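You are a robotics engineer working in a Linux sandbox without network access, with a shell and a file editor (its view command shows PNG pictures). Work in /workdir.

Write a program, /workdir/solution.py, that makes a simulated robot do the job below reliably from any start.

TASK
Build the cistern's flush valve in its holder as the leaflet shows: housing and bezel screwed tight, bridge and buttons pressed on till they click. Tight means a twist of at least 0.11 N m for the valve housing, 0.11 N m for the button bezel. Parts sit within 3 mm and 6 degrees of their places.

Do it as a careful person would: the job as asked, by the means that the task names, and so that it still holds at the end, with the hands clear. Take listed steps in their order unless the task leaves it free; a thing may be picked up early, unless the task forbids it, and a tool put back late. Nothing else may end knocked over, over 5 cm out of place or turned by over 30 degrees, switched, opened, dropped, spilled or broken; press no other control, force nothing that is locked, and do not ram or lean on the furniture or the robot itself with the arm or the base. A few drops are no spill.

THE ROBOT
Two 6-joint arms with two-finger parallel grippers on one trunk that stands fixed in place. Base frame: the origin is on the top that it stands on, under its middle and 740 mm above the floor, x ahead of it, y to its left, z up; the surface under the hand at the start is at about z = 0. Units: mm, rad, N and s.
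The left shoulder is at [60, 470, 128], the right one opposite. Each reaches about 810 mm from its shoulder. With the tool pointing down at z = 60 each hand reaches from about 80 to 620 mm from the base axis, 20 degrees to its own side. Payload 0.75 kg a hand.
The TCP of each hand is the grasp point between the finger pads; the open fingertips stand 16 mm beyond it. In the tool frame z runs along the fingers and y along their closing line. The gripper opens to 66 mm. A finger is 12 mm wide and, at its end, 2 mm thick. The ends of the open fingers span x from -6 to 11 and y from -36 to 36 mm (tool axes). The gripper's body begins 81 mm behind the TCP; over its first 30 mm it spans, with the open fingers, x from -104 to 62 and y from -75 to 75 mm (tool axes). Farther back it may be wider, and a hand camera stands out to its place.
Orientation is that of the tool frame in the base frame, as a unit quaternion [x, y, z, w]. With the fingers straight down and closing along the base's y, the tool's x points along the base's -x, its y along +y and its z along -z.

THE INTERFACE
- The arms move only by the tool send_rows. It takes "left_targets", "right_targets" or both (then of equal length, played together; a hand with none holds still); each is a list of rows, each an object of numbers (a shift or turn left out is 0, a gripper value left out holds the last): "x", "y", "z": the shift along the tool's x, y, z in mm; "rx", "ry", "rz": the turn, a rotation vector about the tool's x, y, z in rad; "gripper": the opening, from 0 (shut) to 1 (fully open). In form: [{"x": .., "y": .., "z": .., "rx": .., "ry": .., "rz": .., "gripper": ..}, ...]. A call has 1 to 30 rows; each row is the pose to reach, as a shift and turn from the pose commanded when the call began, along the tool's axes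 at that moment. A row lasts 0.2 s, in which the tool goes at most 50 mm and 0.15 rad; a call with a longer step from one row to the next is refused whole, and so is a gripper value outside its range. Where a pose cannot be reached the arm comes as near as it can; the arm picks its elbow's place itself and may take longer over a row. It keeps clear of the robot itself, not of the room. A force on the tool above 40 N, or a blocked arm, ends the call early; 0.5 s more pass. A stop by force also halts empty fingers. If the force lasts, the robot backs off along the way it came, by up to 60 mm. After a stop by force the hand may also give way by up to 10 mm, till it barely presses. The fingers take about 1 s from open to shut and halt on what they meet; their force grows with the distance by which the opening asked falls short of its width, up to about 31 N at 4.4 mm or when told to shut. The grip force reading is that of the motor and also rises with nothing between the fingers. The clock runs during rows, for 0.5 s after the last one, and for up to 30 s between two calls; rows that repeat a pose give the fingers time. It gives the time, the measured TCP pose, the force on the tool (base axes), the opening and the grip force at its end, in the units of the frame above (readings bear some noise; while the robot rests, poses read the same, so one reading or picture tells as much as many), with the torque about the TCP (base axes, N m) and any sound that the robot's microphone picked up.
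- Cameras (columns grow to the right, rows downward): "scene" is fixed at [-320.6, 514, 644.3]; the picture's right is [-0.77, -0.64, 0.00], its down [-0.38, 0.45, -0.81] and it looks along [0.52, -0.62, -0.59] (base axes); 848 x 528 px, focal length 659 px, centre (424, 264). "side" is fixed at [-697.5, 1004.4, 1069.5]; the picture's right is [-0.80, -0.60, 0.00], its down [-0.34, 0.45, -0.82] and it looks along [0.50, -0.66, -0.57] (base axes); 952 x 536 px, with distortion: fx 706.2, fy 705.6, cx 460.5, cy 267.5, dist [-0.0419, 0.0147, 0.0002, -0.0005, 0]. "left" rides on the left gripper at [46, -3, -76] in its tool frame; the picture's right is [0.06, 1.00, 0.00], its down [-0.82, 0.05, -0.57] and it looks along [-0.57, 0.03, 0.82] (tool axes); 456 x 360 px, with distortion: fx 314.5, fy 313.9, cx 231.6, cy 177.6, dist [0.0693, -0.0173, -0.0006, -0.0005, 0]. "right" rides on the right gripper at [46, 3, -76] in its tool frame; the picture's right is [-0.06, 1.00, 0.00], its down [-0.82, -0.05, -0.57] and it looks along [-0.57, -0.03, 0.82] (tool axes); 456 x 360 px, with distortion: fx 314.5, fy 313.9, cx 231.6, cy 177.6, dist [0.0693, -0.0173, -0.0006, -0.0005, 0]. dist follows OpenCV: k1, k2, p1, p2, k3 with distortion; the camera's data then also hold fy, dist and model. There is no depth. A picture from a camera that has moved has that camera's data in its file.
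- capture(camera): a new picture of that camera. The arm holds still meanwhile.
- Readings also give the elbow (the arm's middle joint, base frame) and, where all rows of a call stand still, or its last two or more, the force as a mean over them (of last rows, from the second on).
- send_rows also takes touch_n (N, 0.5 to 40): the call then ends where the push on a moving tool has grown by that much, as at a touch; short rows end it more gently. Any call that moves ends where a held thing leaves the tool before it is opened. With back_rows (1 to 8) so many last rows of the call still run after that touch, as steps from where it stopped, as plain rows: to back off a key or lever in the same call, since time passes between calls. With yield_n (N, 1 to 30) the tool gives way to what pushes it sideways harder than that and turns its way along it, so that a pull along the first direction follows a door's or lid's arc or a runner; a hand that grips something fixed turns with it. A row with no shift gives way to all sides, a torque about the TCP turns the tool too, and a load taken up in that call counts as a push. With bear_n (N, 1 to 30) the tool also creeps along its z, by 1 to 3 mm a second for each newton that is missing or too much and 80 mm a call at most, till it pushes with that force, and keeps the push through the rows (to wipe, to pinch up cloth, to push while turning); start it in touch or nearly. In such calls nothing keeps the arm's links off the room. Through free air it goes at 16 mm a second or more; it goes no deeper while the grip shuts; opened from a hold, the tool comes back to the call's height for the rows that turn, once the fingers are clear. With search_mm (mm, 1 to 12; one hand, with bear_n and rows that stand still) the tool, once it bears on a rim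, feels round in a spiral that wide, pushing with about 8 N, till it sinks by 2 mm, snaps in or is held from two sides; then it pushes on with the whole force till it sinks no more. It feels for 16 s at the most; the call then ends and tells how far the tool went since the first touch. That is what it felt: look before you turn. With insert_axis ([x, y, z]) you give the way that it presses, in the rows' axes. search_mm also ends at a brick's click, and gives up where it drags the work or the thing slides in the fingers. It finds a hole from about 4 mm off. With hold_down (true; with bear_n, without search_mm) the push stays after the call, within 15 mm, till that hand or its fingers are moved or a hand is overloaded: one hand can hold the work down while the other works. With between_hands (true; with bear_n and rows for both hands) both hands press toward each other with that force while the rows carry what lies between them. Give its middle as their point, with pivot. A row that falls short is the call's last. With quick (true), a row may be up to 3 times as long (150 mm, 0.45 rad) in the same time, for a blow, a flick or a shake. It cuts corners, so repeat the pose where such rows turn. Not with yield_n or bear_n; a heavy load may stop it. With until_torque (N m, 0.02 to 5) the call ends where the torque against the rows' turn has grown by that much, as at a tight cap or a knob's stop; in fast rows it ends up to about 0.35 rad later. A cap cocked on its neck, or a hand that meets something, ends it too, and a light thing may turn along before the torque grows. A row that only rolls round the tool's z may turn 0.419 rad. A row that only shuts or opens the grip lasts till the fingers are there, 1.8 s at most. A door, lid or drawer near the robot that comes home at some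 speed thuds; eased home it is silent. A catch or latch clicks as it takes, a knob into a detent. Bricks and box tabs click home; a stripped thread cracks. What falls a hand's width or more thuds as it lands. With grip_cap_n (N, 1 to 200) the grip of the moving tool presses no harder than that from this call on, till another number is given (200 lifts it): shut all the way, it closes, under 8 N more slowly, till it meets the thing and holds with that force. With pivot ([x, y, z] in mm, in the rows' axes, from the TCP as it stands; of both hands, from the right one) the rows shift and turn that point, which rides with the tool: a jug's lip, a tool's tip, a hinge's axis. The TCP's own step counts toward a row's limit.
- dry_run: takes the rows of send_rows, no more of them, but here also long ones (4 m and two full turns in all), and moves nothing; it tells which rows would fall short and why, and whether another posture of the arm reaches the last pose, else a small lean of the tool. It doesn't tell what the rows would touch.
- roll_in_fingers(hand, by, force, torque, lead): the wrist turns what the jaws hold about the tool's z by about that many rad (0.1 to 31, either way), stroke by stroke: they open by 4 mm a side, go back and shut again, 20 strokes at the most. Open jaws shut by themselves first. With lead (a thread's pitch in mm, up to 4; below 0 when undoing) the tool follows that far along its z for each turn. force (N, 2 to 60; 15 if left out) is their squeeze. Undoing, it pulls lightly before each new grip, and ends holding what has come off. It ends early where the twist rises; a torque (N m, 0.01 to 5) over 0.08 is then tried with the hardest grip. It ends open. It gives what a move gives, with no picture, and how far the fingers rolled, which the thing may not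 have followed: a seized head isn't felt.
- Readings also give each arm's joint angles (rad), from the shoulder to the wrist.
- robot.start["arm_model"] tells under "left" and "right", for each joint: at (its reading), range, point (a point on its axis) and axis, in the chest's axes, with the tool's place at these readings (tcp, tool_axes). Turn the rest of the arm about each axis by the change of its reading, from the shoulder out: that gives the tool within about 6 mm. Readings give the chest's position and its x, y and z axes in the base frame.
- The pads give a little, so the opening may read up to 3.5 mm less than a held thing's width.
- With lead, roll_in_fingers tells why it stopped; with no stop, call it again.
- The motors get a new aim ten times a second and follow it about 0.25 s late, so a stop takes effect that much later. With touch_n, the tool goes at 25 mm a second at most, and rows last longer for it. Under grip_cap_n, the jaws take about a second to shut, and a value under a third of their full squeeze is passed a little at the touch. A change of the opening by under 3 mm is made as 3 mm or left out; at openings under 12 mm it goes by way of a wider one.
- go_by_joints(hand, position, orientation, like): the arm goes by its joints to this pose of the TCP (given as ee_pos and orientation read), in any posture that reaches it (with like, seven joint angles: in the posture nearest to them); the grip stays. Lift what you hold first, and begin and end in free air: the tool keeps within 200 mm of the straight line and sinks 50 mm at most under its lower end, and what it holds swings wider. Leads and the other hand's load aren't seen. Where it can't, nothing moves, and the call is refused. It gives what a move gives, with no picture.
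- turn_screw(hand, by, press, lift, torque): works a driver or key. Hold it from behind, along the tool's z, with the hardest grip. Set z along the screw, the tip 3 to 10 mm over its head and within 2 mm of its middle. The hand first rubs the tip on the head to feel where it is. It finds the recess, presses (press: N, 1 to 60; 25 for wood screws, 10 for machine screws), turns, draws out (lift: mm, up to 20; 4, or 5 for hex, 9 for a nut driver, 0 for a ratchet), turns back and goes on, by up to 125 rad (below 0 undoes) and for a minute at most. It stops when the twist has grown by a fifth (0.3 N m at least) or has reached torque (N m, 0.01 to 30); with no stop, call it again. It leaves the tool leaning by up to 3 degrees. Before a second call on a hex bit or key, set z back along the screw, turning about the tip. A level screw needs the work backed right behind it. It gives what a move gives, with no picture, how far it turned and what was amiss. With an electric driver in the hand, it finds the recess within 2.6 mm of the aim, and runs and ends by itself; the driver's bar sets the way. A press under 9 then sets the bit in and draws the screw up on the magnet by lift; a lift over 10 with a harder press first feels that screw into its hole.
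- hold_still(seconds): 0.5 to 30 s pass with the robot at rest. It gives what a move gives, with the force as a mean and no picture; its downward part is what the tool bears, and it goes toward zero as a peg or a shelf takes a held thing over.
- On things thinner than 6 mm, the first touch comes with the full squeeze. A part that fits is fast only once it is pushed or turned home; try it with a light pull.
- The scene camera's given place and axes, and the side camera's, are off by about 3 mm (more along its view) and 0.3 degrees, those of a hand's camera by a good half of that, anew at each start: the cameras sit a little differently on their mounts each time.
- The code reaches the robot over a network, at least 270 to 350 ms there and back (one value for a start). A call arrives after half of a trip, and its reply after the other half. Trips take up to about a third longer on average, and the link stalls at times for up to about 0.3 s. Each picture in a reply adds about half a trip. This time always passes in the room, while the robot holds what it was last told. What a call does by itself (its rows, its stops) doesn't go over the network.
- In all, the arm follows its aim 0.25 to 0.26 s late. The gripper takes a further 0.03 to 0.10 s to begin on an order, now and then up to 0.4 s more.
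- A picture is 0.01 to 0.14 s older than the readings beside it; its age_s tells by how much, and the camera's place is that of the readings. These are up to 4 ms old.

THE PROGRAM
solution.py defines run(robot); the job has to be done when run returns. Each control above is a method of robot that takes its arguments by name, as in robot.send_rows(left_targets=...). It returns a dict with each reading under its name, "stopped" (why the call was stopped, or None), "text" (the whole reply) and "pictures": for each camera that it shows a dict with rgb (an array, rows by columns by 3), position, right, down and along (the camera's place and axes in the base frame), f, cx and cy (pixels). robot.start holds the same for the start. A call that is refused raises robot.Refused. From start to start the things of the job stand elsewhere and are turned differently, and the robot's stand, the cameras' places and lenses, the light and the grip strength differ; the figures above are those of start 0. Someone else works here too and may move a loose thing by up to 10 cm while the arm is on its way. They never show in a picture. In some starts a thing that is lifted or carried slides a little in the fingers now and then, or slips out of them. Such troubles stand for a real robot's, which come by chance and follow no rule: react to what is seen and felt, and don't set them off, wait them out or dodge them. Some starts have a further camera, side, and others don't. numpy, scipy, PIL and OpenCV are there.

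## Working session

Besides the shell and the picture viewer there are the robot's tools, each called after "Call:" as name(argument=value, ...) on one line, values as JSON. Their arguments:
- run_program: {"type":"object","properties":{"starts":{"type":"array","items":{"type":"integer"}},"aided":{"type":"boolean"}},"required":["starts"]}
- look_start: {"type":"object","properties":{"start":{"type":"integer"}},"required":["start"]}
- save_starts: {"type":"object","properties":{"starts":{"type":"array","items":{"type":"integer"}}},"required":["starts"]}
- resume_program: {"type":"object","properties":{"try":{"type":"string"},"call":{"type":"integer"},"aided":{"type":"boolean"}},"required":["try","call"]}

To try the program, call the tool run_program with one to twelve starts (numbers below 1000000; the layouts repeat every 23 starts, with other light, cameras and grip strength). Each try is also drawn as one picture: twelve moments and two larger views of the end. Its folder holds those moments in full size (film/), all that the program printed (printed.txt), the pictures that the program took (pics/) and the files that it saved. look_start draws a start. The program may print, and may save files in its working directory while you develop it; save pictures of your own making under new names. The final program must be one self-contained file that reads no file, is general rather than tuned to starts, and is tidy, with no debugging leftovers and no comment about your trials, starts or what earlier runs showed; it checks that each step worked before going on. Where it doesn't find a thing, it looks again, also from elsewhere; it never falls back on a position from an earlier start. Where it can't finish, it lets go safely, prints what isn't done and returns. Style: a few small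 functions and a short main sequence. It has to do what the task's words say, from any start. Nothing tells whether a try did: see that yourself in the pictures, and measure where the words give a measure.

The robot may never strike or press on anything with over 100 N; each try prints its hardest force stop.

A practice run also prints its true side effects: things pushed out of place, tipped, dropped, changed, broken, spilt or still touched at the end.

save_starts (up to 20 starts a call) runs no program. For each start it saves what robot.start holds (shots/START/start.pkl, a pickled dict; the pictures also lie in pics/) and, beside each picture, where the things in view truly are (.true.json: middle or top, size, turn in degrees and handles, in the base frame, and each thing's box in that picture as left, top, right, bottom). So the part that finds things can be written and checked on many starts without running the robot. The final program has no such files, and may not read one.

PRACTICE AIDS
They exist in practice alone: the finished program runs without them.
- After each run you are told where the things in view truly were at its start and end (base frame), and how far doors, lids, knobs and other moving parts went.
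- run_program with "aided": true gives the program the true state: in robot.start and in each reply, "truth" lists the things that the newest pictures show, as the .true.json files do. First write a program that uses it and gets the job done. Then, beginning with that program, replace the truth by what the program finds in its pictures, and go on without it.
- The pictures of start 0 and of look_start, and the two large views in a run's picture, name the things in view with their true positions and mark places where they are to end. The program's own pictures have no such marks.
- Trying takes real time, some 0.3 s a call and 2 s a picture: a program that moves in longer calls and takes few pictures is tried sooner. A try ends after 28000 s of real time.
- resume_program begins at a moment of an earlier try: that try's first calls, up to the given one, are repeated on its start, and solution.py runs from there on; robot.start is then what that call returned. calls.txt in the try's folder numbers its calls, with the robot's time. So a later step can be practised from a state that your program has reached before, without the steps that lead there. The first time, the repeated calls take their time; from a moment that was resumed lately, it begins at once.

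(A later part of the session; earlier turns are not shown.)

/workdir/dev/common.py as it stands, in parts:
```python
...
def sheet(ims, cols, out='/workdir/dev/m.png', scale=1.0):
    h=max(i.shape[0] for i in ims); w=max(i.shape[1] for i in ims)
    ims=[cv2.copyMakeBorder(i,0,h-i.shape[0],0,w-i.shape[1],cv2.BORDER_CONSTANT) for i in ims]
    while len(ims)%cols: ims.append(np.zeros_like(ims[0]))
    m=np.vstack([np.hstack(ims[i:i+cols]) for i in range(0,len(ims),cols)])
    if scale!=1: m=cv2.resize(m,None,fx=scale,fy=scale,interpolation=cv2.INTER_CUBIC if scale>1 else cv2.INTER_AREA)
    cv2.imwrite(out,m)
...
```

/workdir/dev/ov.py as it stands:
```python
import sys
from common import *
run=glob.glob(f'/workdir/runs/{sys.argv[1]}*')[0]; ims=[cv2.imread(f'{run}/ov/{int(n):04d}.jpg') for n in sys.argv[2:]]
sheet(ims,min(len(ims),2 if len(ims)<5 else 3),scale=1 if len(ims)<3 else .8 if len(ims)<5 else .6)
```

Call:
run_program(starts=[1,2,3,8], aided=true)

```text
start 1: the program ran to its end; ended at 1314 s after 755 calls; force stops 0; side effects: none; picture: runs/027_start1/film.png
truly, at the start (base frame, mm): rubber seal middle [233.0, 150.0, 9.0], turned -77.0 degrees; valve piston middle [30.0, 156.0, 44.0], turned -74.0 degrees; overflow tube middle [170.0, -242.0, 63.0], turned -90.0 degrees; float middle [130.0, 194.0, 18.0], turned -121.0 degrees; stop collar middle [147.0, 324.0, 7.0], turned -56.0 degrees; push rod middle [170.0, -152.0, 30.0], turned -90.0 degrees; push rod middle [170.0, -192.0, 30.0], turned -90.0 degrees; valve housing middle [17.0, 285.0, 55.0], turned -76.0 degrees; valve bridge middle [36.0, -161.0, 17.0], turned -72.0 degrees; button bezel middle [134.0, -332.0, 22.0], turned -101.0 degrees; large flush button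 middle [-20.0, -277.0, 11.0], turned -113.0 degrees; small flush button middle [90.0, -267.0, 11.0], turned -69.0 degrees; leaflet middle [393.0, -124.0, 133.0], turned -102.0 degrees; valve outlet middle [130.0, -5.0, 81.0], turned -90.0 degrees
truly, at the end (base frame, mm): rubber seal middle [131.0, 1.0, 47.0], turned -81.0 degrees; valve piston middle [131.0, 1.0, 100.0], turned -63.0 degrees; overflow tube middle [128.0, -53.0, 93.0], turned -63.0 degrees; float middle [133.0, 52.0, 96.0], turned -139.0 degrees; stop collar middle [133.0, 53.0, 121.0], turned -86.0 degrees; push rod middle [130.0, -9.0, 174.0], turned -81.0 degrees; push rod middle [131.0, 11.0, 174.0], turned -81.0 degrees; valve housing middle [131.0, 1.0, 93.0], turned -47.0 degrees; valve bridge middle [131.0, -4.0, 157.0], turned -92.0 degrees; button bezel middle [131.0, 1.0, 184.0], turned -83.0 degrees; large flush button middle [130.0, -8.0, 207.0], turned -93.0 degrees; small flush button middle [131.0, 13.0, 207.0], turned -93.0 degrees; leaflet middle [393.0, -124.0, 133.0], turned -102.0 degrees; valve outlet middle [130.0, -4.0, 81.0], turned -93.0 degrees

start 2: the program ran to its end; ended at 1361 s after 780 calls; force stops 0; side effects: none; picture: runs/027_start2/film.png
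truly, at the start (base frame, mm): rubber seal middle [117.0, 111.0, 9.0], turned -64.0 degrees; valve piston middle [18.0, 129.0, 44.0], turned -98.0 degrees; overflow tube middle [170.0, -242.0, 63.0], turned -90.0 degrees; float middle [144.0, 185.0, 18.0], turned -92.0 degrees; stop collar middle [178.0, 363.0, 7.0], turned -96.0 degrees; push rod middle [170.0, -152.0, 30.0], turned -90.0 degrees; push rod middle [170.0, -192.0, 30.0], turned -90.0 degrees; valve housing middle [99.0, 257.0, 55.0], turned -81.0 degrees; valve bridge middle [56.0, -170.0, 17.0], turned -89.0 degrees; button bezel middle [228.0, -311.0, 22.0], turned -52.0 degrees; large flush button middle [29.0, -281.0, 11.0], turned -76.0 degrees; small flush button middle [45.0, -348.0, 11.0], turned -128.0 degrees; leaflet middle [356.0, 2.0, 133.0], turned -93.0 degrees; valve outlet middle [130.0, -6.0, 81.0], turned -90.0 degrees
truly, at the end (base frame, mm): rubber seal middle [131.0, 0.0, 47.0], turned 97.0 degrees; valve piston middle [131.0, 0.0, 100.0], turned -117.0 degrees; overflow tube middle [128.0, -53.0, 93.0], turned -64.0 degrees; float middle [135.0, 51.0, 96.0], turned -117.0 degrees; stop collar middle [135.0, 51.0, 121.0], turned -145.0 degrees; push rod middle [132.0, 10.0, 174.0], turned -82.0 degrees; push rod middle [131.0, -10.0, 174.0], turned -60.0 degrees; valve housing middle [131.0, 0.0, 93.0], turned -79.0 degrees; valve bridge middle [131.0, -5.0, 157.0], turned -94.0 degrees; button bezel middle [131.0, 0.0, 184.0], turned -7.0 degrees; large flush button middle [130.0, -9.0, 207.0], turned -95.0 degrees; small flush button middle [132.0, 12.0, 207.0], turned -94.0 degrees; valve outlet middle [131.0, -6.0, 81.0], turned -94.0 degrees; leaflet middle [356.0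, 2.0, 133.0], turned -93.0 degrees

start 3: the program ran to its end; ended at 1111 s after 644 calls; force stops 0; side effects: none; picture: runs/027_start3/film.png
truly, at the start (base frame, mm): rubber seal middle [20.0, -114.0, 9.0], turned 116.0 degrees; valve piston middle [196.0, -139.0, 44.0], turned 86.0 degrees; overflow tube middle [130.0, 242.0, 63.0], turned 90.0 degrees; float middle [135.0, -258.0, 18.0], turned 62.0 degrees; stop collar middle [221.0, -371.0, 7.0], turned 57.0 degrees; push rod middle [130.0, 152.0, 30.0], turned 90.0 degrees; push rod middle [130.0, 192.0, 30.0], turned 90.0 degrees; valve housing middle [266.0, -284.0, 55.0], turned 123.0 degrees; valve bridge middle [315.0, 175.0, 17.0], turned 106.0 degrees; button bezel middle [54.0, 318.0, 22.0], turned 121.0 degrees; large flush button middle [209.0, 181.0, 11.0], turned 134.0 degrees; small flush button middle [251.0, 361.0, 11.0], turned 46.0 degrees; valve outlet middle [170.0, 5.0, 81.0], turned 90.0 degrees
truly, at the end (base frame, mm): rubber seal middle [170.0, -1.0, 47.0], turned 115.0 degrees; valve piston middle [170.0, -1.0, 100.0], turned 84.0 degrees; overflow tube middle [171.0, 53.0, 93.0], turned 73.0 degrees; float middle [169.0, -53.0, 96.0], turned 76.0 degrees; stop collar middle [169.0, -53.0, 121.0], turned 100.0 degrees; push rod middle [170.0, -11.0, 174.0], turned 123.0 degrees; push rod middle [170.0, 9.0, 174.0], turned 77.0 degrees; valve housing middle [170.0, -1.0, 93.0], turned 153.0 degrees; valve bridge middle [170.0, 4.0, 157.0], turned 88.0 degrees; button bezel middle [170.0, -1.0, 184.0], turned 139.0 degrees; large flush button middle [170.0, 8.0, 207.0], turned 89.0 degrees; small flush button middle [170.0, -13.0, 207.0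], turned 92.0 degrees; valve outlet middle [170.0, 5.0, 81.0], turned 89.0 degrees

start 8: the program ran to its end; ended at 1679 s after 979 calls; force stops 1, the hardest at 40 N; side effects: ut flush small on the floor; picture: runs/027_start8/film.png
truly, at the start (base frame, mm): rubber seal middle [119.0, 197.0, 9.0], turned -62.0 degrees; valve piston middle [44.0, 104.0, 44.0], turned -86.0 degrees; overflow tube middle [170.0, -192.0, 63.0], turned -90.0 degrees; float middle [102.0, 275.0, 18.0], turned -112.0 degrees; stop collar middle [276.0, 394.0, 7.0], turned -93.0 degrees; push rod middle [170.0, -102.0, 30.0], turned -90.0 degrees; push rod middle [170.0, -142.0, 30.0], turned -90.0 degrees; valve housing middle [-20.0, 196.0, 55.0], turned -126.0 degrees; valve bridge middle [64.0, -149.0, 17.0], turned -85.0 degrees; button bezel middle [199.0, -266.0, 22.0], turned -83.0 degrees; large flush button middle [-39.0, -164.0, 11.0], turned -77.0 degrees; small flush button middle [26.0, -272.0, 11.0], turned -88.0 degrees; leaflet middle [383.0, -73.0, 133.0], turned -80.0 degrees; valve outlet middle [130.0, 45.0, 81.0], turned -90.0 degrees
truly, at the end (base frame, mm): rubber seal middle [130.0, 51.0, 47.0], turned -82.0 degrees; valve piston middle [130.0, 51.0, 100.0], turned -118.0 degrees; overflow tube middle [128.0, -3.0, 93.0], turned -70.0 degrees; float middle [132.0, 103.0, 96.0], turned -130.0 degrees; stop collar middle [132.0, 103.0, 121.0], turned -150.0 degrees; push rod middle [130.0, 41.0, 174.0], turned -56.0 degrees; push rod middle [131.0, 61.0, 174.0], turned -80.0 degrees; valve housing middle [130.0, 51.0, 93.0], turned -107.0 degrees; valve bridge middle [130.0, 46.0, 157.0], turned -92.0 degrees; button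 bezel middle [130.0, 51.0, 184.0], turned -65.0 degrees; large flush button middle [-39.0, -164.0, 11.0], turned -77.0 degrees; small flush button middle [-1706.0, -649.0, -731.0], turned -67.0 degrees; valve outlet middle [130.0, 45.0, 81.0], turned -92.0 degrees; leaflet middle [383.0, -73.0, 133.0], turned -80.0 degrees
```

```bash
cd /workdir/dev; cat > sm.sh <<'F'
#!/bin/sh
for d in /workdir/runs/$1*; do echo "== $(basename $d) $(grep -E '^> fit' $d/log.txt | sed -E 's/> fit (....)[a-z ]* #([0-9]+).*/\1\2/' | tr '\n' ' ')"; grep -E '^Fitting|^Not |Error|real time|stopped in|thud|crack' $d/log.txt | grep -v 'torque' | cut -c1-170 | uniq -c | sed -E 's/ +/ /g'; done
F
sh sm.sh 027
```

```text
== 027_start1 seal36 pist77 hous106 tube206 floa243 coll283 brid318 firs372 seco402 beze431 smal554 larg587 larg678 
 1 Fitting the large button: the large button does not go into its place.
 1 real time 1847 cpu 154
== 027_start2 seal36 pist79 hous110 tube206 floa239 coll285 brid321 firs373 seco404 beze434 smal553 larg626 larg716 
 1 Fitting the large button: the large button does not go into its place.
 1 real time 1792 cpu 163
== 027_start3 seal36 pist72 hous103 tube205 floa237 coll276 brid309 firs363 seco396 beze426 smal544 larg593 
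 1 real time 1504 cpu 125
== 027_start8 seal36 pist79 hous110 tube208 floa241 coll280 brid311 firs368 seco401 beze432 beze472 beze512 smal658 smal778 smal838 smal894 smal927 smal937 
 2 Fitting the bezel: the bezel is not to be seen.
 3 Fitting the small button: the small button has not clicked.
 1 ! 920 send_rows {'heard': 'thud', 'txt': 'stops so far: 1, the hardest at 40 N'} stopped in row 3 (right hand): the force on the tool passed its limit at 40 N (the rea
 1 TROUBLE in creep the right arm was stopped: stopped in row 3 (right hand): the force on the tool passed its limit at 40 N (the readings are from after the stop); the c
 1 TROUBLE in press the right arm was stopped: stopped in row 3 (right hand): the force on the tool passed its limit at 40 N (the readings are from after the stop); the c
 1 TROUBLE in fit the right arm was stopped: stopped in row 3 (right hand): the force on the tool passed its limit at 40 N (the readings are from after the stop); the com
 1 Fitting the small button: the right arm was stopped: stopped in row 3 (right hand): the force on the tool passed its limit at 40 N (the readings are from after the stop);
 1 ! 921 send_rows {'heard': 'thud, thud, thud, thud', 'txt': 'stops so far: 1, the hardest at 40 N'} None
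 1 Fitting the small button: the small button is not seen in its place.
 1 Fitting the small button: the small button is not to be seen.
 1 real time 2437 cpu 186
```

```bash
cd /workdir/dev; cat > seg.sh <<'F'
#!/bin/sh
# seg.sh run from to : log between call numbers
awk -v a=$2 -v b=$3 '{ if ($1=="mv"||$1=="look"||$1=="!") n=$2; if (n>=a && n<=b) print }' /workdir/runs/$1/log.txt | grep -v -E '> (creep|steady|travel|watch|plan|find|grasp|survey)|TROUBLE' | sed -E 's/ +/ /g; s/\{.grip_cap_n.: 200\}//; s/ (small|large) button / /; s/^ mv ([0-9]+) (.) [0-9]+ (part)?/\1\2 /; s/ w ([0-9]+)\.[0-9]/ w\1/; s/-0 /0 /g;s/ look / L/' | cut -c1-170
F
sh seg.sh 027_start1 603 628; echo; sh seg.sh 027_start1 722 755
```

```text
603r [-0.9 0.2 212.7 -0.6 0.1 0.1] F [0 -1 -2] M-0.07 w40 
 L604 r held 0.63/0.8/0 [-0.7 0.4 212.5 -0.9 0.1 -0.1] grip[-0.5 -0.1 0.9 -0.3 -0.2] true[8 1] z[213 235] tilt 1 yaw 0 | low bezel:0.30 
 L605 l held 0.41/0.5/0 [-0.7 0.4 212.3 -0.9 0.1 -0.1] grip[-0.6 -0.1 0.8 -0.2 -0.2] true[8 1] z[213 235] tilt 1 yaw 0 
606r [0.1 -0.0 210.8 0.1 0.1 0.1] F [0 -1 -2] M0.00 w40 
607r [0.3 -0.4 204.8 0.1 -0.1 0.0] F [1 1 -3] M0.01 w40 
608r [0.1 -0.4 204.3 0.7 -0.2 -0.0] F [0 -1 3] M0.01 w40 
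609r [0.2 -0.4 204.1 1.0 0.0 -0.0] F [0 -2 9] M-0.04 w40 
610r [-0.4 -0.2 204.3 1.1 0.0 0.0] F [0 -2 3] M-0.06 w40 
611r [0.2 -0.7 204.5 1.0 0.3 0.0] F [0 1 -1] M-0.07 w40 
612r [-0.2 -0.1 213.1 1.5 0.1 0.1] F [0 2 -2] M0.02 w40 
 L613 r held 0.63/0.8/0 [0.0 0.2 213.1 1.6 0.1 0.2] grip[-0.6 -0.1 0.8 -0.3 -0.1] true[9 -1] z[213 235] tilt 2 yaw 0 | low bezel:0.31 
 L614 l held 0.44/0.5/1 [-0.0 0.0 212.9 1.5 0.1 0.2] grip[-0.6 -0.1 0.7 -0.3 -0.2] true[9 -1] z[213 235] tilt 2 yaw 0 
 L615 r held 0.63/0.8/0 [-0.0 0.1 213.0 1.5 0.1 0.1] grip[-0.6 -0.1 0.8 -0.3 -0.2] true[9 -1] z[213 235] tilt 2 yaw 0 | low bezel:0.29 
 L616 l held 0.45/0.5/0 [-0.0 -0.0 212.9 1.4 0.1 0.1] grip[-0.6 -0.1 0.7 -0.3 -0.3] true[9 -1] z[213 235] tilt 2 yaw 0 
617r [-0.3 1.3 211.3 0.3 -0.0 -0.1] F [0 1 2] M0.04 w40 
618r [-0.3 1.3 211.3 0.3 -0.0 -0.1] F [0 1 1] M0.04 w40 
619r [-0.8 0.5 212.3 0.2 -0.1 -0.1] F [1 1 2] M0.03 w40 
620r [-0.4 -0.6 212.1 -0.1 0.2 0.0] F [1 1 0] M-0.05 w40 
621r [-0.4 -0.6 204.3 0.1 0.0 0.3] F [-1 -1 -1] M-0.00 w40 
622r [-0.4 -0.4 204.0 1.0 -0.3 0.3] F [-1 -1 2] M0.06 w40 
623r [-0.5 -0.5 203.9 1.3 -0.2 0.0] F [0 -2 11] M0.09 w40 
624r [-0.5 -0.6 204.1 1.3 -0.2 0.0] F [0 1 1] M0.02 w40 
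625r [-0.4 -1.1 215.3 1.7 -0.1 0.1] F [0 1 1] M-0.03 w40 
 L626 r held 0.65/0.8/0 [-0.3 -0.8 215.4 1.9 -0.2 0.1] grip[-0.6 -0.1 0.8 -0.3 -0.1] true[9 -2] z[215 238] tilt 2 yaw 0 | low bezel:0.28 
 L627 l held 0.37/0.6/0 [-0.3 -0.9 215.4 1.9 -0.2 0.1] grip[-0.6 -0.1 0.8 -0.3 -0.1] true[9 -2] z[215 238] tilt 2 yaw 0 
 L628 r held 0.64/0.8/0 [-0.3 -0.9 215.4 1.9 -0.2 0.1] grip[-0.6 -0.1 0.9 -0.3 -0.1] true[9 -2] z[215 238] tilt 2 yaw 0 | low bezel:0.27 

722r [0.0 -0.3 197.2 1.0 -0.0 0.0] F [-1 -3 9] M0.03 w40 
723r [0.0 -0.2 197.2 0.9 -0.1 0.5] F [-1 -2 11] M0.04 w40 
724r [0.1 0.0 197.1 0.7 -0.3 0.3] F [-1 -2 12] M0.05 w40 
725r [-0.2 -0.1 196.6 1.0 -0.0 0.2] F [0 0 18] M0.02 w40 
 > let_go #725 t=1263
726r [-0.1 -0.3 196.9 0.8 0.1 0.0] F [0 1 3] M0.05 w40 
727r [-0.3 -0.3 196.9 1.0 0.1 0.0] F [-1 0 3] M0.04 w40 
728r [-0.2 -0.3 197.3 1.1 0.2 0.0] F [1 1 -2] M0.08 w40 
729r tip[1.3 -0.1 13.4] F [-1 -1 -3] M0.01 w53 
730r tip[1.6 0.0 42.8] F [0 1 0] M-0.05 w53 
 > check #730 t=1272
 L731 l set 0.66/0.4/1 [0.0 -0.0 197.4 -0.6 -0.2 0.0] true[10 0] z[198 220] tilt 0 yaw 0 
 L732 r set 0.70/0.7/1 [0.7 0.1 197.3 -0.9 -0.2 -0.1] true[10 0] z[198 220] tilt 0 yaw 0 
 > press #732 t=1272
733r tip[2.1 0.7 41.8] F [0 1 0] M0.01 w0 
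734r tip[6.6 -1.1 32.2] F [0 -1 -2] M-0.07 w0 
735r tip[8.6 1.2 32.0] F [0 0 -1] M0.01 w0 
736r tip[11.2 -0.6 32.2] F [0 2 -6] M-0.01 w0 
737r tip[9.0 1.1 32.1] F [0 -1 -2] M-0.02 w0 
738r tip[10.4 1.9 32.2] F [0 1 -4] M0.04 w0 
739r tip[10.8 0.7 30.8] F [1 -1 -2] M-0.05 w0 
740r tip[10.3 0.6 25.9] F [0 -1 -2] M0.01 w0 
741r tip[9.8 -0.7 21.9] F [0 -1 -1] M-0.02 w0 
742r tip[9.9 -0.7 21.8] F [-1 -1 4] M0.03 w0 
743r tip[9.7 -0.5 21.8] F [-1 -1 6] M0.01 w0 
744r tip[10.0 -0.6 21.7] F [0 1 11] M-0.01 w0 
745r tip[10.0 -0.5 21.5] F [-1 0 15] M0.02 w0 
746r tip[9.8 -0.1 21.3] F [-2 -3 19] M0.06 w0 
 ! 747 send_rows {'heard': 'snap'} None
747r tip[10.1 -0.3 20.7] F [0 0 21] M0.06 w0 
748r tip[10.0 -0.3 20.7] F [-1 -1 3] M-0.01 w0 
749r tip[9.9 -0.3 20.7] F [-1 -1 1] M0.05 w0 
750r tip[10.0 -0.4 20.7] F [0 0 -2] M-0.05 w0 
751r tip[11.6 -0.5 46.6] F [0 1 0] M-0.06 w0 
 > check #751 t=1304
 L752 l set 0.80/0.6/0 [0.7 0.2 196.2 -0.8 -0.2 -0.1] true[10 0] z[196 218] tilt 0 yaw 0 
 L753 r set 0.82/0.4/0 [0.8 0.3 196.2 -0.9 -0.6 -0.0] true[10 0] z[196 218] tilt 0 yaw 0 
754l tip[-348.6 31.4 78.6] F [0 -1 -4] M0.00 w65 
755r tip[359.3 56.8 59.5] F [1 2 1] M0.01 w65 
real time 1847 cpu 154
```

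```bash
cd /workdir/dev; for r in "027_start1 628 722" "027_start2 640 765" "027_start3 605 640"; do sh seg.sh $r | grep -E '^[0-9]+[lr] \[[-0-9.]+ [-0-9.]+ (20[0-6]|19)|snap|bring' | cut -c1-75; echo; done
```

```text
634r [-0.3 -0.5 204.6 0.6 0.1 0.0] F [0 -1 2] M-0.04 w40 
635r [-0.4 -0.4 204.5 1.3 0.1 -0.0] F [0 0 3] M0.02 w40 
636r [-0.4 -0.4 204.5 1.3 -0.1 -0.2] F [0 1 7] M0.03 w40 
637r [-0.5 -0.4 204.5 1.4 -0.2 -0.0] F [-1 -1 12] M0.00 w40 
638r [-0.4 -0.3 204.4 1.5 -0.3 -0.0] F [0 -2 4] M-0.08 w40 
639r [-0.5 -0.4 204.6 1.6 -0.2 0.1] F [0 0 1] M-0.06 w40 
640r [-0.6 -0.5 204.7 1.6 -0.0 0.1] F [0 1 -2] M-0.08 w40 
648r [-0.2 -0.4 204.3 0.1 0.0 0.0] F [0 -1 4] M-0.02 w40 
649r [-0.1 -0.2 204.1 0.7 -0.1 0.1] F [0 -1 2] M0.02 w40 
650r [-0.3 -0.1 203.9 1.4 -0.0 0.3] F [-1 -1 8] M0.05 w40 
651r [-0.2 -0.1 204.1 1.4 -0.0 0.3] F [-1 0 1] M0.06 w40 
 > bring #660 t=1159
 > bring #664 t=1165
667r [124.7 -58.3 19.1 0.7 0.2 120.1] F [0 -2 -1] M0.02 w40 
 > bring #689 t=1206
706r [-0.1 0.7 205.4 0.4 -0.2 -0.2] F [-1 -1 -0] M0.03 w40 
707r [-0.3 0.6 205.2 1.1 -0.2 -0.2] F [0 -2 5] M0.02 w40 
708r [-0.3 0.5 204.9 1.5 0.2 -0.1] F [0 1 6] M-0.07 w40 
709r [-0.3 0.6 204.9 1.5 0.2 0.0] F [-1 1 11] M-0.01 w40 
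710r [-0.3 0.6 205.0 1.6 0.3 -0.0] F [0 -1 5] M-0.03 w40 
711r [0.2 -0.5 205.0 1.5 0.3 0.0] F [1 1 -1] M0.02 w40 
719r [0.8 -0.4 200.5 -0.2 -0.1 0.1] F [0 -1 -2] M-0.02 w40 
720r [0.4 -0.6 197.3 0.3 0.1 -0.4] F [0 -1 2] M0.02 w40 
721r [0.4 -0.6 197.3 0.8 0.1 -0.4] F [-1 -2 3] M-0.03 w40 
722r [0.0 -0.3 197.2 1.0 -0.0 0.0] F [-1 -3 9] M0.03 w40 

652r [-0.1 -0.1 204.2 -0.5 0.1 0.3] F [0 -1 -0] M0.04 w40 
653r [0.1 0.0 203.6 1.0 -0.5 0.2] F [0 -1 3] M0.05 w40 
654r [-0.1 0.0 203.5 1.2 -0.3 0.0] F [0 -2 10] M0.00 w40 
655r [0.0 -0.0 203.7 1.2 -0.2 0.0] F [0 2 -1] M-0.01 w40 
662r [-0.5 -0.3 204.2 -0.1 -0.0 0.1] F [0 -2 1] M0.01 w40 
663r [-0.3 -0.1 203.7 1.0 -0.1 -0.0] F [0 -1 4] M0.01 w40 
664r [-0.5 -0.1 203.5 1.3 -0.1 0.1] F [0 -2 10] M-0.01 w40 
665r [-0.5 0.0 203.4 1.7 -0.2 0.2] F [0 -2 14] M0.03 w40 
666r [0.9 0.5 203.4 1.2 -0.3 0.3] F [1 2 17] M0.09 w40 
667r [0.9 0.7 203.7 1.1 -0.3 0.3] F [0 0 3] M0.08 w40 
668r [1.2 0.3 203.7 0.9 -0.5 -0.0] F [0 -1 -2] M-0.02 w40 
675r [-0.4 1.0 204.3 0.1 -0.0 -0.1] F [-1 -2 3] M0.06 w40 
676r [-0.3 0.8 204.2 0.9 -0.0 0.0] F [0 -2 3] M0.01 w40 
677r [-0.1 0.9 204.0 1.7 -0.1 -0.2] F [0 -2 10] M-0.04 w40 
678r [0.6 0.3 204.3 1.5 -0.1 -0.2] F [0 -2 3] M-0.04 w40 
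679r [0.7 0.3 205.1 1.5 -0.1 -0.2] F [1 1 -1] M-0.01 w40 
687r [0.0 0.2 204.1 -0.0 -0.1 0.5] F [0 -1 2] M-0.05 w40 
688r [-0.1 0.1 203.9 1.1 0.1 0.0] F [0 -1 4] M0.04 w40 
689r [-0.1 -0.1 203.6 1.3 -0.0 0.1] F [-1 -2 11] M-0.01 w40 
690r [0.1 0.0 204.2 1.3 -0.0 -0.0] F [0 1 -0] M0.00 w40 
 > bring #696 t=1221
 > bring #700 t=1227
 > bring #727 t=1272
739r [-0.4 0.3 205.6 0.0 -0.0 0.0] F [-1 -1 -1] M0.02 w40 
740r [-0.5 0.3 204.7 1.0 -0.2 0.0] F [-1 -1 2] M-0.03 w40 
741r [-0.6 0.2 204.4 1.6 -0.2 -0.0] F [0 -2 9] M-0.03 w40 
742r [0.8 0.3 204.6 1.2 -0.1 -0.1] F [1 1 1] M-0.04 w40 
743r [1.1 0.3 204.7 1.1 -0.1 -0.1] F [0 0 -1] M-0.03 w40 
751r [-0.4 -0.1 205.1 0.2 -0.0 -0.1] F [-1 -1 0] M0.05 w40 
752r [-0.3 -0.1 204.9 1.1 -0.4 -0.2] F [0 -1 3] M-0.05 w40 
753r [0.6 -0.1 199.7 0.7 -0.0 0.2] F [0 2 1] M0.02 w40 
754r [0.3 -0.2 197.1 0.7 -0.0 0.2] F [0 -3 10] M-0.01 w40 
755r [0.1 -0.2 196.8 1.0 -0.0 0.0] F [0 0 12] M0.03 w40 
756r [0.1 0.0 196.5 0.7 -0.2 0.2] F [0 -1 14] M0.02 w40 
757r [-0.1 0.0 196.0 0.7 -0.2 0.2] F [1 -3 19] M0.05 w40 
758r [-0.4 0.2 196.7 0.9 -0.2 0.2] F [0 1 2] M0.11 w40 
759r [-0.3 0.2 196.8 0.9 -0.2 0.2] F [0 -1 -2] M0.11 w40 

616l [-0.3 -0.3 204.1 0.3 -0.0 -0.2] F [0 1 0] M0.04 w40 
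617l [0.4 -0.3 200.4 0.7 0.1 0.2] F [0 1 1] M-0.05 w40 
618l [0.7 0.1 198.2 0.9 0.3 -0.3] F [0 0 8] M-0.01 w40 
619l [0.6 0.1 198.2 0.9 0.3 -0.1] F [0 2 14] M-0.03 w40 
620l [0.5 0.1 198.1 0.9 0.4 -0.1] F [-1 2 15] M-0.10 w40 
621l [0.5 0.2 197.9 0.9 0.3 -0.1] F [1 0 22] M-0.05 w40 
622l [-0.1 0.6 198.4 1.0 0.1 0.2] F [0 -1 2] M-0.08 w40 
623l [-0.8 0.5 198.3 1.1 0.2 0.2] F [-1 2 5] M-0.03 w40 
624l [-0.7 0.6 198.3 1.2 0.1 0.2] F [0 2 -1] M0.00 w40 
 ! 638 send_rows {'heard': 'snap'} None
```

```bash
cd /workdir/dev; python ov.py 027_start1 604 605
```

```text
(no output)
```

View /workdir/dev/m.png

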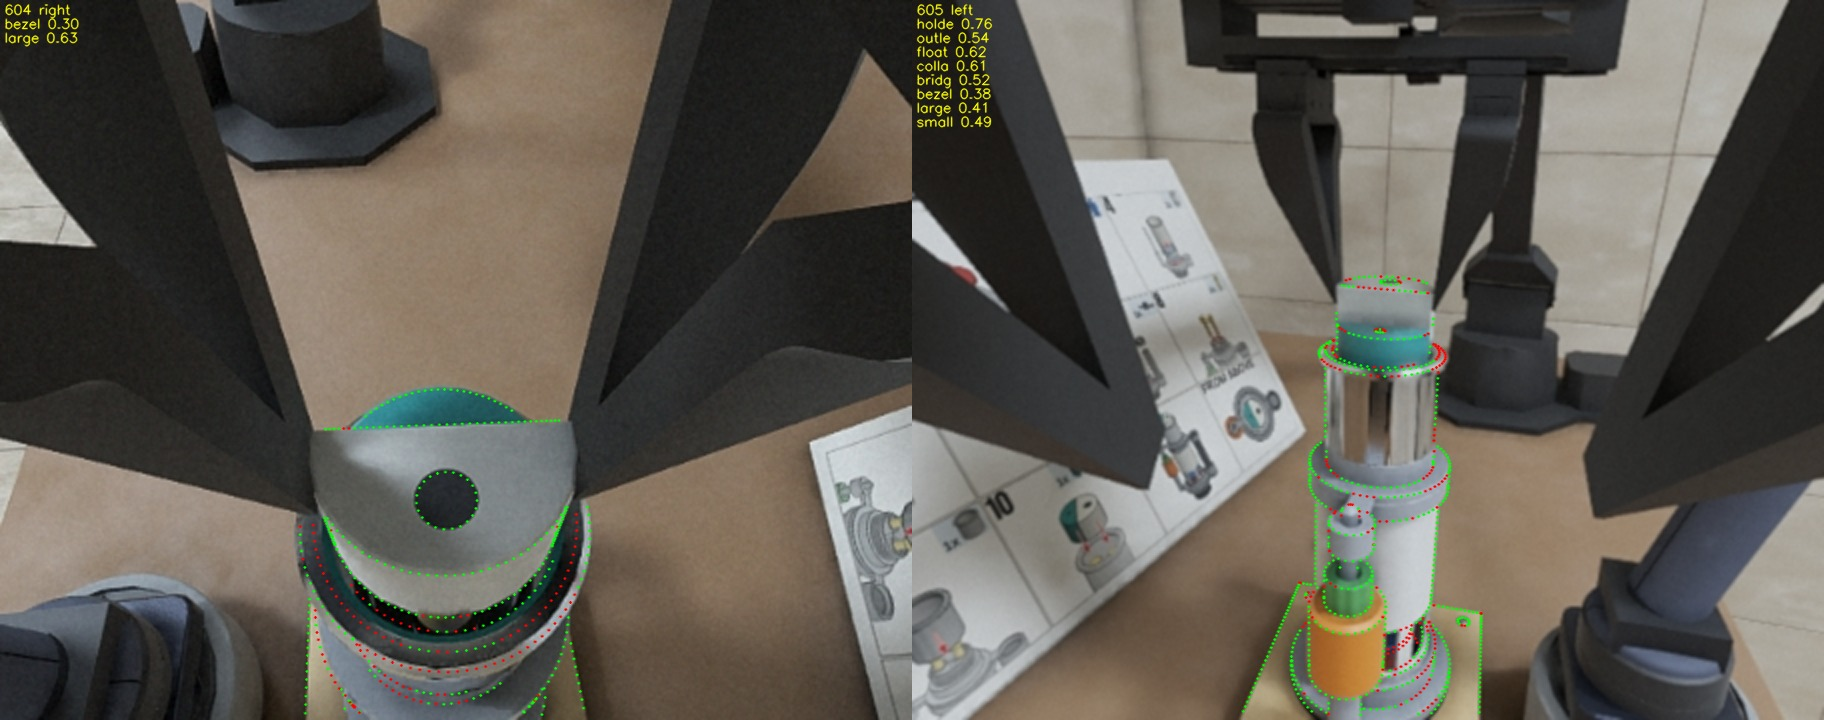

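```bash
cd /workdir/dev; grep -n -E 'bezel->' ../runs/027_start8/log.txt | cut -c1-200; sh seg.sh 027_start8 690 778 | cut -c1-150 | grep -v -E 'tip\[.* (3[3-9]|[4-9][0-9])\.[0-9]\]'
```

```text
851: look 542 r bezel loose - [313.2 82.3 -0.3 0.1 -0.0 92.2] true[312 84] z[0 44] tilt 0 yaw 10   bezel->loose
690r [1.3 -0.2 195.7 0.6 -0.2 -0.1] F [0 1 2] M-0.02 w40 
691r [0.2 -0.2 195.2 0.5 0.2 -0.2] F [0 0 3] M0.01 w40 
692r [0.1 -0.0 195.0 0.4 -0.2 0.4] F [1 -1 5] M0.00 w40 
693r [-0.3 0.0 195.0 0.4 -0.2 -0.1] F [0 -2 7] M0.02 w40 
694r [-0.5 0.1 194.9 0.4 0.1 -0.1] F [-1 -4 11] M-0.03 w40 
695r [-0.9 0.3 194.8 0.5 0.0 0.2] F [-1 -4 12] M-0.02 w40 
696r [1.4 0.0 195.6 1.0 -0.3 0.3] F [0 0 0] M0.02 w40 
697r [1.3 -0.1 195.7 0.9 0.1 0.2] F [0 0 2] M-0.01 w40 
698r [0.1 -0.1 195.3 0.5 0.2 -0.2] F [0 0 4] M-0.03 w40 
699r [-0.0 0.1 194.9 0.4 -0.3 -0.1] F [-1 -4 8] M0.04 w40 
700r [-0.1 -0.0 194.9 0.5 -0.1 0.2] F [0 -2 8] M-0.04 w40 
701r [-0.2 -0.0 194.8 0.5 0.1 -0.2] F [-1 -3 11] M0.02 w40 
702r [-0.2 0.1 194.8 0.4 -0.0 0.1] F [-1 -3 13] M0.00 w40 
703r [-0.2 0.1 194.5 0.4 -0.0 0.1] F [-1 -2 13] M0.02 w40 
704r [-0.2 0.1 194.4 0.4 -0.0 0.1] F [-1 -6 14] M0.05 w40 
705r [5.4 -0.5 196.5 0.5 -0.1 0.0] F [0 -1 1] M-0.02 w40 
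706r [1.5 -0.5 195.8 0.5 -0.1 -0.3] F [1 1 1] M0.06 w40 
707r [0.5 0.0 195.5 0.6 0.1 0.3] F [0 -2 1] M-0.02 w40 
708r [0.3 0.0 195.4 0.4 0.2 -0.0] F [0 0 3] M-0.01 w40 
709r [-1.3 0.2 194.8 0.6 -0.4 0.0] F [-2 -4 8] M0.00 w40 
710r [1.7 -0.5 195.8 0.7 -0.3 0.0] F [0 -1 0] M0.03 w40 
711r [0.4 -0.2 195.7 0.4 -0.3 -0.1] F [1 1 1] M0.04 w40 
712r [-1.0 0.1 195.0 1.0 0.0 0.3] F [0 -4 7] M-0.02 w40 
713r [-0.2 0.3 195.5 0.4 -0.0 -0.1] F [0 0 4] M-0.02 w40 
714r [-1.6 0.2 195.0 0.7 -0.1 0.1] F [-1 -4 5] M-0.01 w40 
715r [-0.5 -0.1 194.8 0.6 -0.2 0.1] F [-1 -4 9] M0.01 w40 
716r [0.0 -0.2 194.8 0.4 0.1 -0.1] F [-1 -1 7] M0.04 w40 
717r [0.2 -0.2 194.7 0.3 0.1 -0.1] F [0 -1 10] M-0.01 w40 
718r [-0.3 -0.1 194.4 0.4 -0.1 0.2] F [-1 -3 13] M-0.04 w40 
719r [-0.7 -0.1 194.4 0.4 -0.1 -0.1] F [-1 -3 15] M0.03 w40 
 > let_go #719 t=1279
720r [-1.1 -0.3 194.9 0.6 -0.0 -0.2] F [0 -1 2] M0.01 w40 
721r [-1.0 -0.2 195.4 0.6 -0.0 -0.2] F [0 -2 -1] M0.02 w40 
722r [-1.0 -0.2 195.4 0.6 -0.0 -0.2] F [0 -1 -2] M-0.05 w40 
723r tip[-6.0 -0.1 13.9] F [0 -1 -3] M0.00 w53 
 > check #724 t=1287
 L725 l set 0.60/0.7/1 [0.2 -0.2 197.6 0.0 -0.0 0.0] true[-12 0] z[198 220] tilt 0 yaw 1 
 L726 r set 0.54/0.9/2 [-0.7 0.3 197.7 -0.2 -0.5 0.7] true[-12 0] z[198 220] tilt 0 yaw 1 
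 > press #726 t=1287
729r tip[-9.8 -0.8 32.0] F [0 1 2] M-0.02 w0 
730r tip[-10.6 0.2 31.7] F [0 1 1] M0.00 w0 
731r tip[-12.1 -0.4 24.3] F [0 -1 -2] M-0.02 w0 
732r tip[-11.3 0.0 22.7] F [0 -1 -1] M-0.00 w0 
733r tip[-10.4 0.6 22.6] F [0 -1 1] M0.03 w0 
734r tip[-9.1 1.6 22.5] F [0 -1 5] M-0.00 w0 
735r tip[-10.7 1.7 22.8] F [0 -4 9] M0.01 w0 
736r tip[-11.3 1.3 21.5] F [0 -5 11] M0.02 w0 
737r tip[-6.4 0.1 22.2] F [0 -1 -2] M-0.02 w0 
738r tip[-8.5 0.8 22.3] F [-1 -1 6] M0.08 w0 
739r tip[-9.6 0.9 22.5] F [0 -4 11] M-0.04 w0 
740r tip[-14.0 0.2 23.4] F [0 -3 7] M0.03 w0 
741r tip[-11.8 -0.1 22.8] F [0 -3 3] M0.04 w0 
742r tip[-11.2 0.0 22.7] F [1 -1 4] M-0.00 w0 
743r tip[-9.8 0.9 22.4] F [0 -2 8] M0.07 w0 
744r tip[-10.5 0.9 22.6] F [0 -5 10] M0.05 w0 
745r tip[-6.6 -0.1 22.2] F [0 -1 -1] M0.04 w0 
746r tip[-8.8 -0.6 22.4] F [-1 -1 4] M-0.03 w0 
747r tip[-10.2 -0.5 22.4] F [0 -1 8] M-0.01 w0 
748r tip[-11.5 -0.7 22.6] F [0 -2 11] M0.02 w0 
749r tip[-13.2 0.8 21.6] F [-1 -5 10] M0.03 w0 
750r tip[-8.3 -0.1 22.2] F [0 -1 -0] M0.00 w0 
751r tip[-8.6 0.4 22.3] F [0 0 4] M-0.00 w0 
752r tip[-10.0 0.2 22.6] F [0 -2 7] M-0.00 w0 
753r tip[-11.1 -0.0 22.7] F [-1 -3 12] M0.04 w0 
754r tip[-11.9 0.8 21.3] F [-1 -5 11] M0.05 w0 
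755r tip[-7.7 -0.9 22.1] F [0 -1 -0] M-0.02 w0 
756r tip[-8.8 -0.1 22.6] F [0 -1 2] M0.01 w0 
757r tip[-9.5 0.2 22.5] F [-1 -4 5] M0.05 w0 
758r tip[-13.0 0.6 23.1] F [0 0 5] M0.01 w0 
759r tip[-13.2 -0.0 23.0] F [0 -3 5] M-0.08 w0 
760r tip[-10.9 0.1 22.6] F [-1 -3 5] M-0.03 w0 
761r tip[-8.6 -0.1 22.0] F [0 -2 5] M0.02 w0 
762r tip[-11.5 0.0 22.5] F [0 -1 7] M-0.01 w0 
763r tip[-13.9 1.1 21.4] F [-1 -5 8] M-0.02 w0 
764r tip[-9.2 0.3 22.4] F [-1 -2 1] M0.03 w0 
765r tip[-8.7 1.4 22.5] F [0 1 2] M0.05 w0 
766r tip[-10.0 0.7 22.6] F [0 -1 5] M0.00 w0 
767r tip[-12.1 1.0 22.7] F [1 -2 5] M0.02 w0 
768r tip[-12.0 0.7 22.6] F [-1 -2 10] M0.06 w0 
769r tip[-13.2 0.5 22.4] F [0 -5 11] M0.01 w0 
770r tip[-7.5 -1.7 22.2] F [0 -1 -1] M-0.02 w0 
771r tip[-7.1 -2.1 22.1] F [0 1 -3] M-0.04 w0 
Fitting the small button: the has not clicked.
> recover #772 t=1359
> fit #778 t=1369
 > check #778 t=1369
```

```bash
cd /workdir/dev; sh seg.sh 027_start8 893 921 | cut -c1-110; cat off1.py; python - <<'F'
from common import *
r='../runs/027_start8'
sheet([cv2.imread(f) for f in sorted(glob.glob(r+'/ov/*.jpg'))[8:16]]+[cv2.imread(r+'/ov/0542.jpg')],3,scale=.6)
F
```

```text
893r tip[-2.9 -0.2 47.7] F [0 -2 -1] M-0.02 w13 
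894r tip[-3.8 -1.2 71.5] F [0 2 -7] M0.01 w13 
> fit #894 t=1542
 > check #894 t=1542
 L895 l set 0.59/0.7/0 [-0.2 -0.6 199.2 -1.4 -0.4 0.5] true[-11 0] z[198 220] tilt 0 yaw -1 
 L896 r set 0.64/0.8/1 [-0.5 -0.7 198.9 -0.6 -0.1 0.2] true[-11 0] z[198 220] tilt 0 yaw -1 
 > press #896 t=1542
897r tip[-4.1 -1.5 73.9] F [0 0 -3] M-0.02 w0 
898r tip[-9.3 -0.7 63.9] F [0 1 1] M0.03 w0 
899r tip[-10.0 2.0 54.6] F [0 1 2] M-0.01 w0 
900r tip[-11.1 1.0 45.6] F [0 -1 -4] M-0.03 w0 
901r tip[-12.0 0.2 35.9] F [0 -1 -3] M0.00 w0 
902r tip[-11.2 -0.1 31.5] F [0 -1 -3] M0.02 w0 
903r tip[-10.9 2.2 25.9] F [0 -1 -2] M-0.02 w0 
904r tip[-11.1 0.9 21.7] F [0 -1 -2] M-0.01 w0 
905r tip[-10.8 1.0 21.3] F [0 -2 0] M-0.01 w0 
906r tip[-10.5 2.1 21.3] F [-1 -2 4] M-0.01 w0 
907r tip[-10.6 2.3 20.7] F [-1 -1 10] M0.03 w0 
908r tip[-11.9 2.6 20.5] F [0 -3 14] M0.03 w0 
909r tip[-11.5 1.0 20.4] F [0 -6 15] M-0.00 w0 
910r tip[-4.2 -1.1 20.3] F [1 0 -1] M0.00 w0 
911r tip[-8.5 -0.0 21.2] F [0 0 4] M0.00 w0 
912r tip[-10.8 0.8 21.4] F [0 -1 9] M-0.00 w0 
913r tip[-11.7 0.6 21.4] F [0 -4 9] M-0.04 w0 
914r tip[-11.6 1.0 20.0] F [-1 -3 12] M0.03 w0 
915r tip[-12.0 1.2 19.9] F [-1 -5 13] M0.06 w0 
916r tip[-10.5 0.7 19.4] F [-1 -6 17] M-0.00 w0 
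917r tip[-7.3 0.3 18.8] F [-2 -7 21] M0.07 w0 
918r tip[-3.9 -0.5 18.1] F [-1 -8 23] M0.01 w0 
919r tip[-0.7 -0.4 17.2] F [-1 -9 25] M0.01 w0 
 ! 920 send_rows {'heard': 'thud', 'txt': 'stops so far: 1, the hardest at 40 N'} stopped in row 3 (right hand
920r tip[5.4 -1.6 -0.8] F [-1 0 -2] M0.02 w0 
Fitting the small button: the right arm was stopped: stopped in row 3 (right hand): the force on the tool pass
> recover #920 t=1581
 ! 921 send_rows {'heard': 'thud, thud, thud, thud', 'txt': 'stops so far: 1, the hardest at 40 N'} None
921l tip[-173.7 -33.0 146.1] F [-1 3 1] M0.03 w66 
import sys,time
from common import *
from sol import *
import models
np.set_printoptions(precision=1,suppress=True,linewidth=200)
class Mock:
    def capture(s,camera): return {'pictures':{camera:s.pic}}
def true_places(s):
    th=list(truth(s).values())
    if s%23==20 and not any(t['name']=='valve outlet' for t in th): th.append(truth(14)['valve outlet'])
    return models.world(th)
def err(th,W):
    k='rod' if 'rod' in th.name else th.name.split()[0]
    T=min([T for n,T in W if n==k],key=lambda T:norm((T-th.place)[:3,3]))
    return np.r_[(th.place-T)[:2,3],0 if th.round else twist(inv(T)@th.place)[5]/DEG]
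if __name__=='__main__':
  verbose='-v' in sys.argv
  for s in [int(a) for a in sys.argv[1:] if a!='-v']:
    t0=time.time(); R=Mock(); R.start=start(s); w=World(R); D=pickle.load(open(f'../runs/008_start{s}/data.pkl','rb')); W=true_places(s); ev=[]
    for i,l in enumerate(D['log']):
        for a in w.arms: a.read(l['r'])
        arm=w.arms[l['h']=='right']; arm.tool.put(pose(),SHAKE,arm.joints); R.pic=l['pic']
        if i%8==0: ev.append('gauge %.2f'%w.gauge_camera(arm))
        before={n:(t.state,t.sightings) for n,t in w.things.items()}
        w.look(arm)
        for n,t in w.things.items():
            if t.state=='lost' and before[n][0]!='lost': ev.append(f'{i}:-{n}')
            elif t.state!='lost' and t.sightings==1 and t.score and norm(err(t,W))>60: ev.append(f'{i}:false {n} {t.score:.2f} {t.place[:2,3]}')
        if verbose: print(i,' '.join(f'{n[:5]}{"+" if t.sightings==1 else ":"}{t.score:.2f}'+(f'/{t.surprise:.0f}/{t.debug[1]:.0f}' if t.sightings>1 else '') for n,t in w.things.items() if t.score is not None))
    print('==',s,'%.0fs'%(time.time()-t0),ev,[a.joints.offset[3:]/DEG for a in w.arms])
    print('  ',' '.join(f'{n[:5]}:{t.sightings}{err(t,W).round().astype(int).tolist() if t.state!="lost" else "LOST"}'.replace(' ','') for n,t in w.things.items()))
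```

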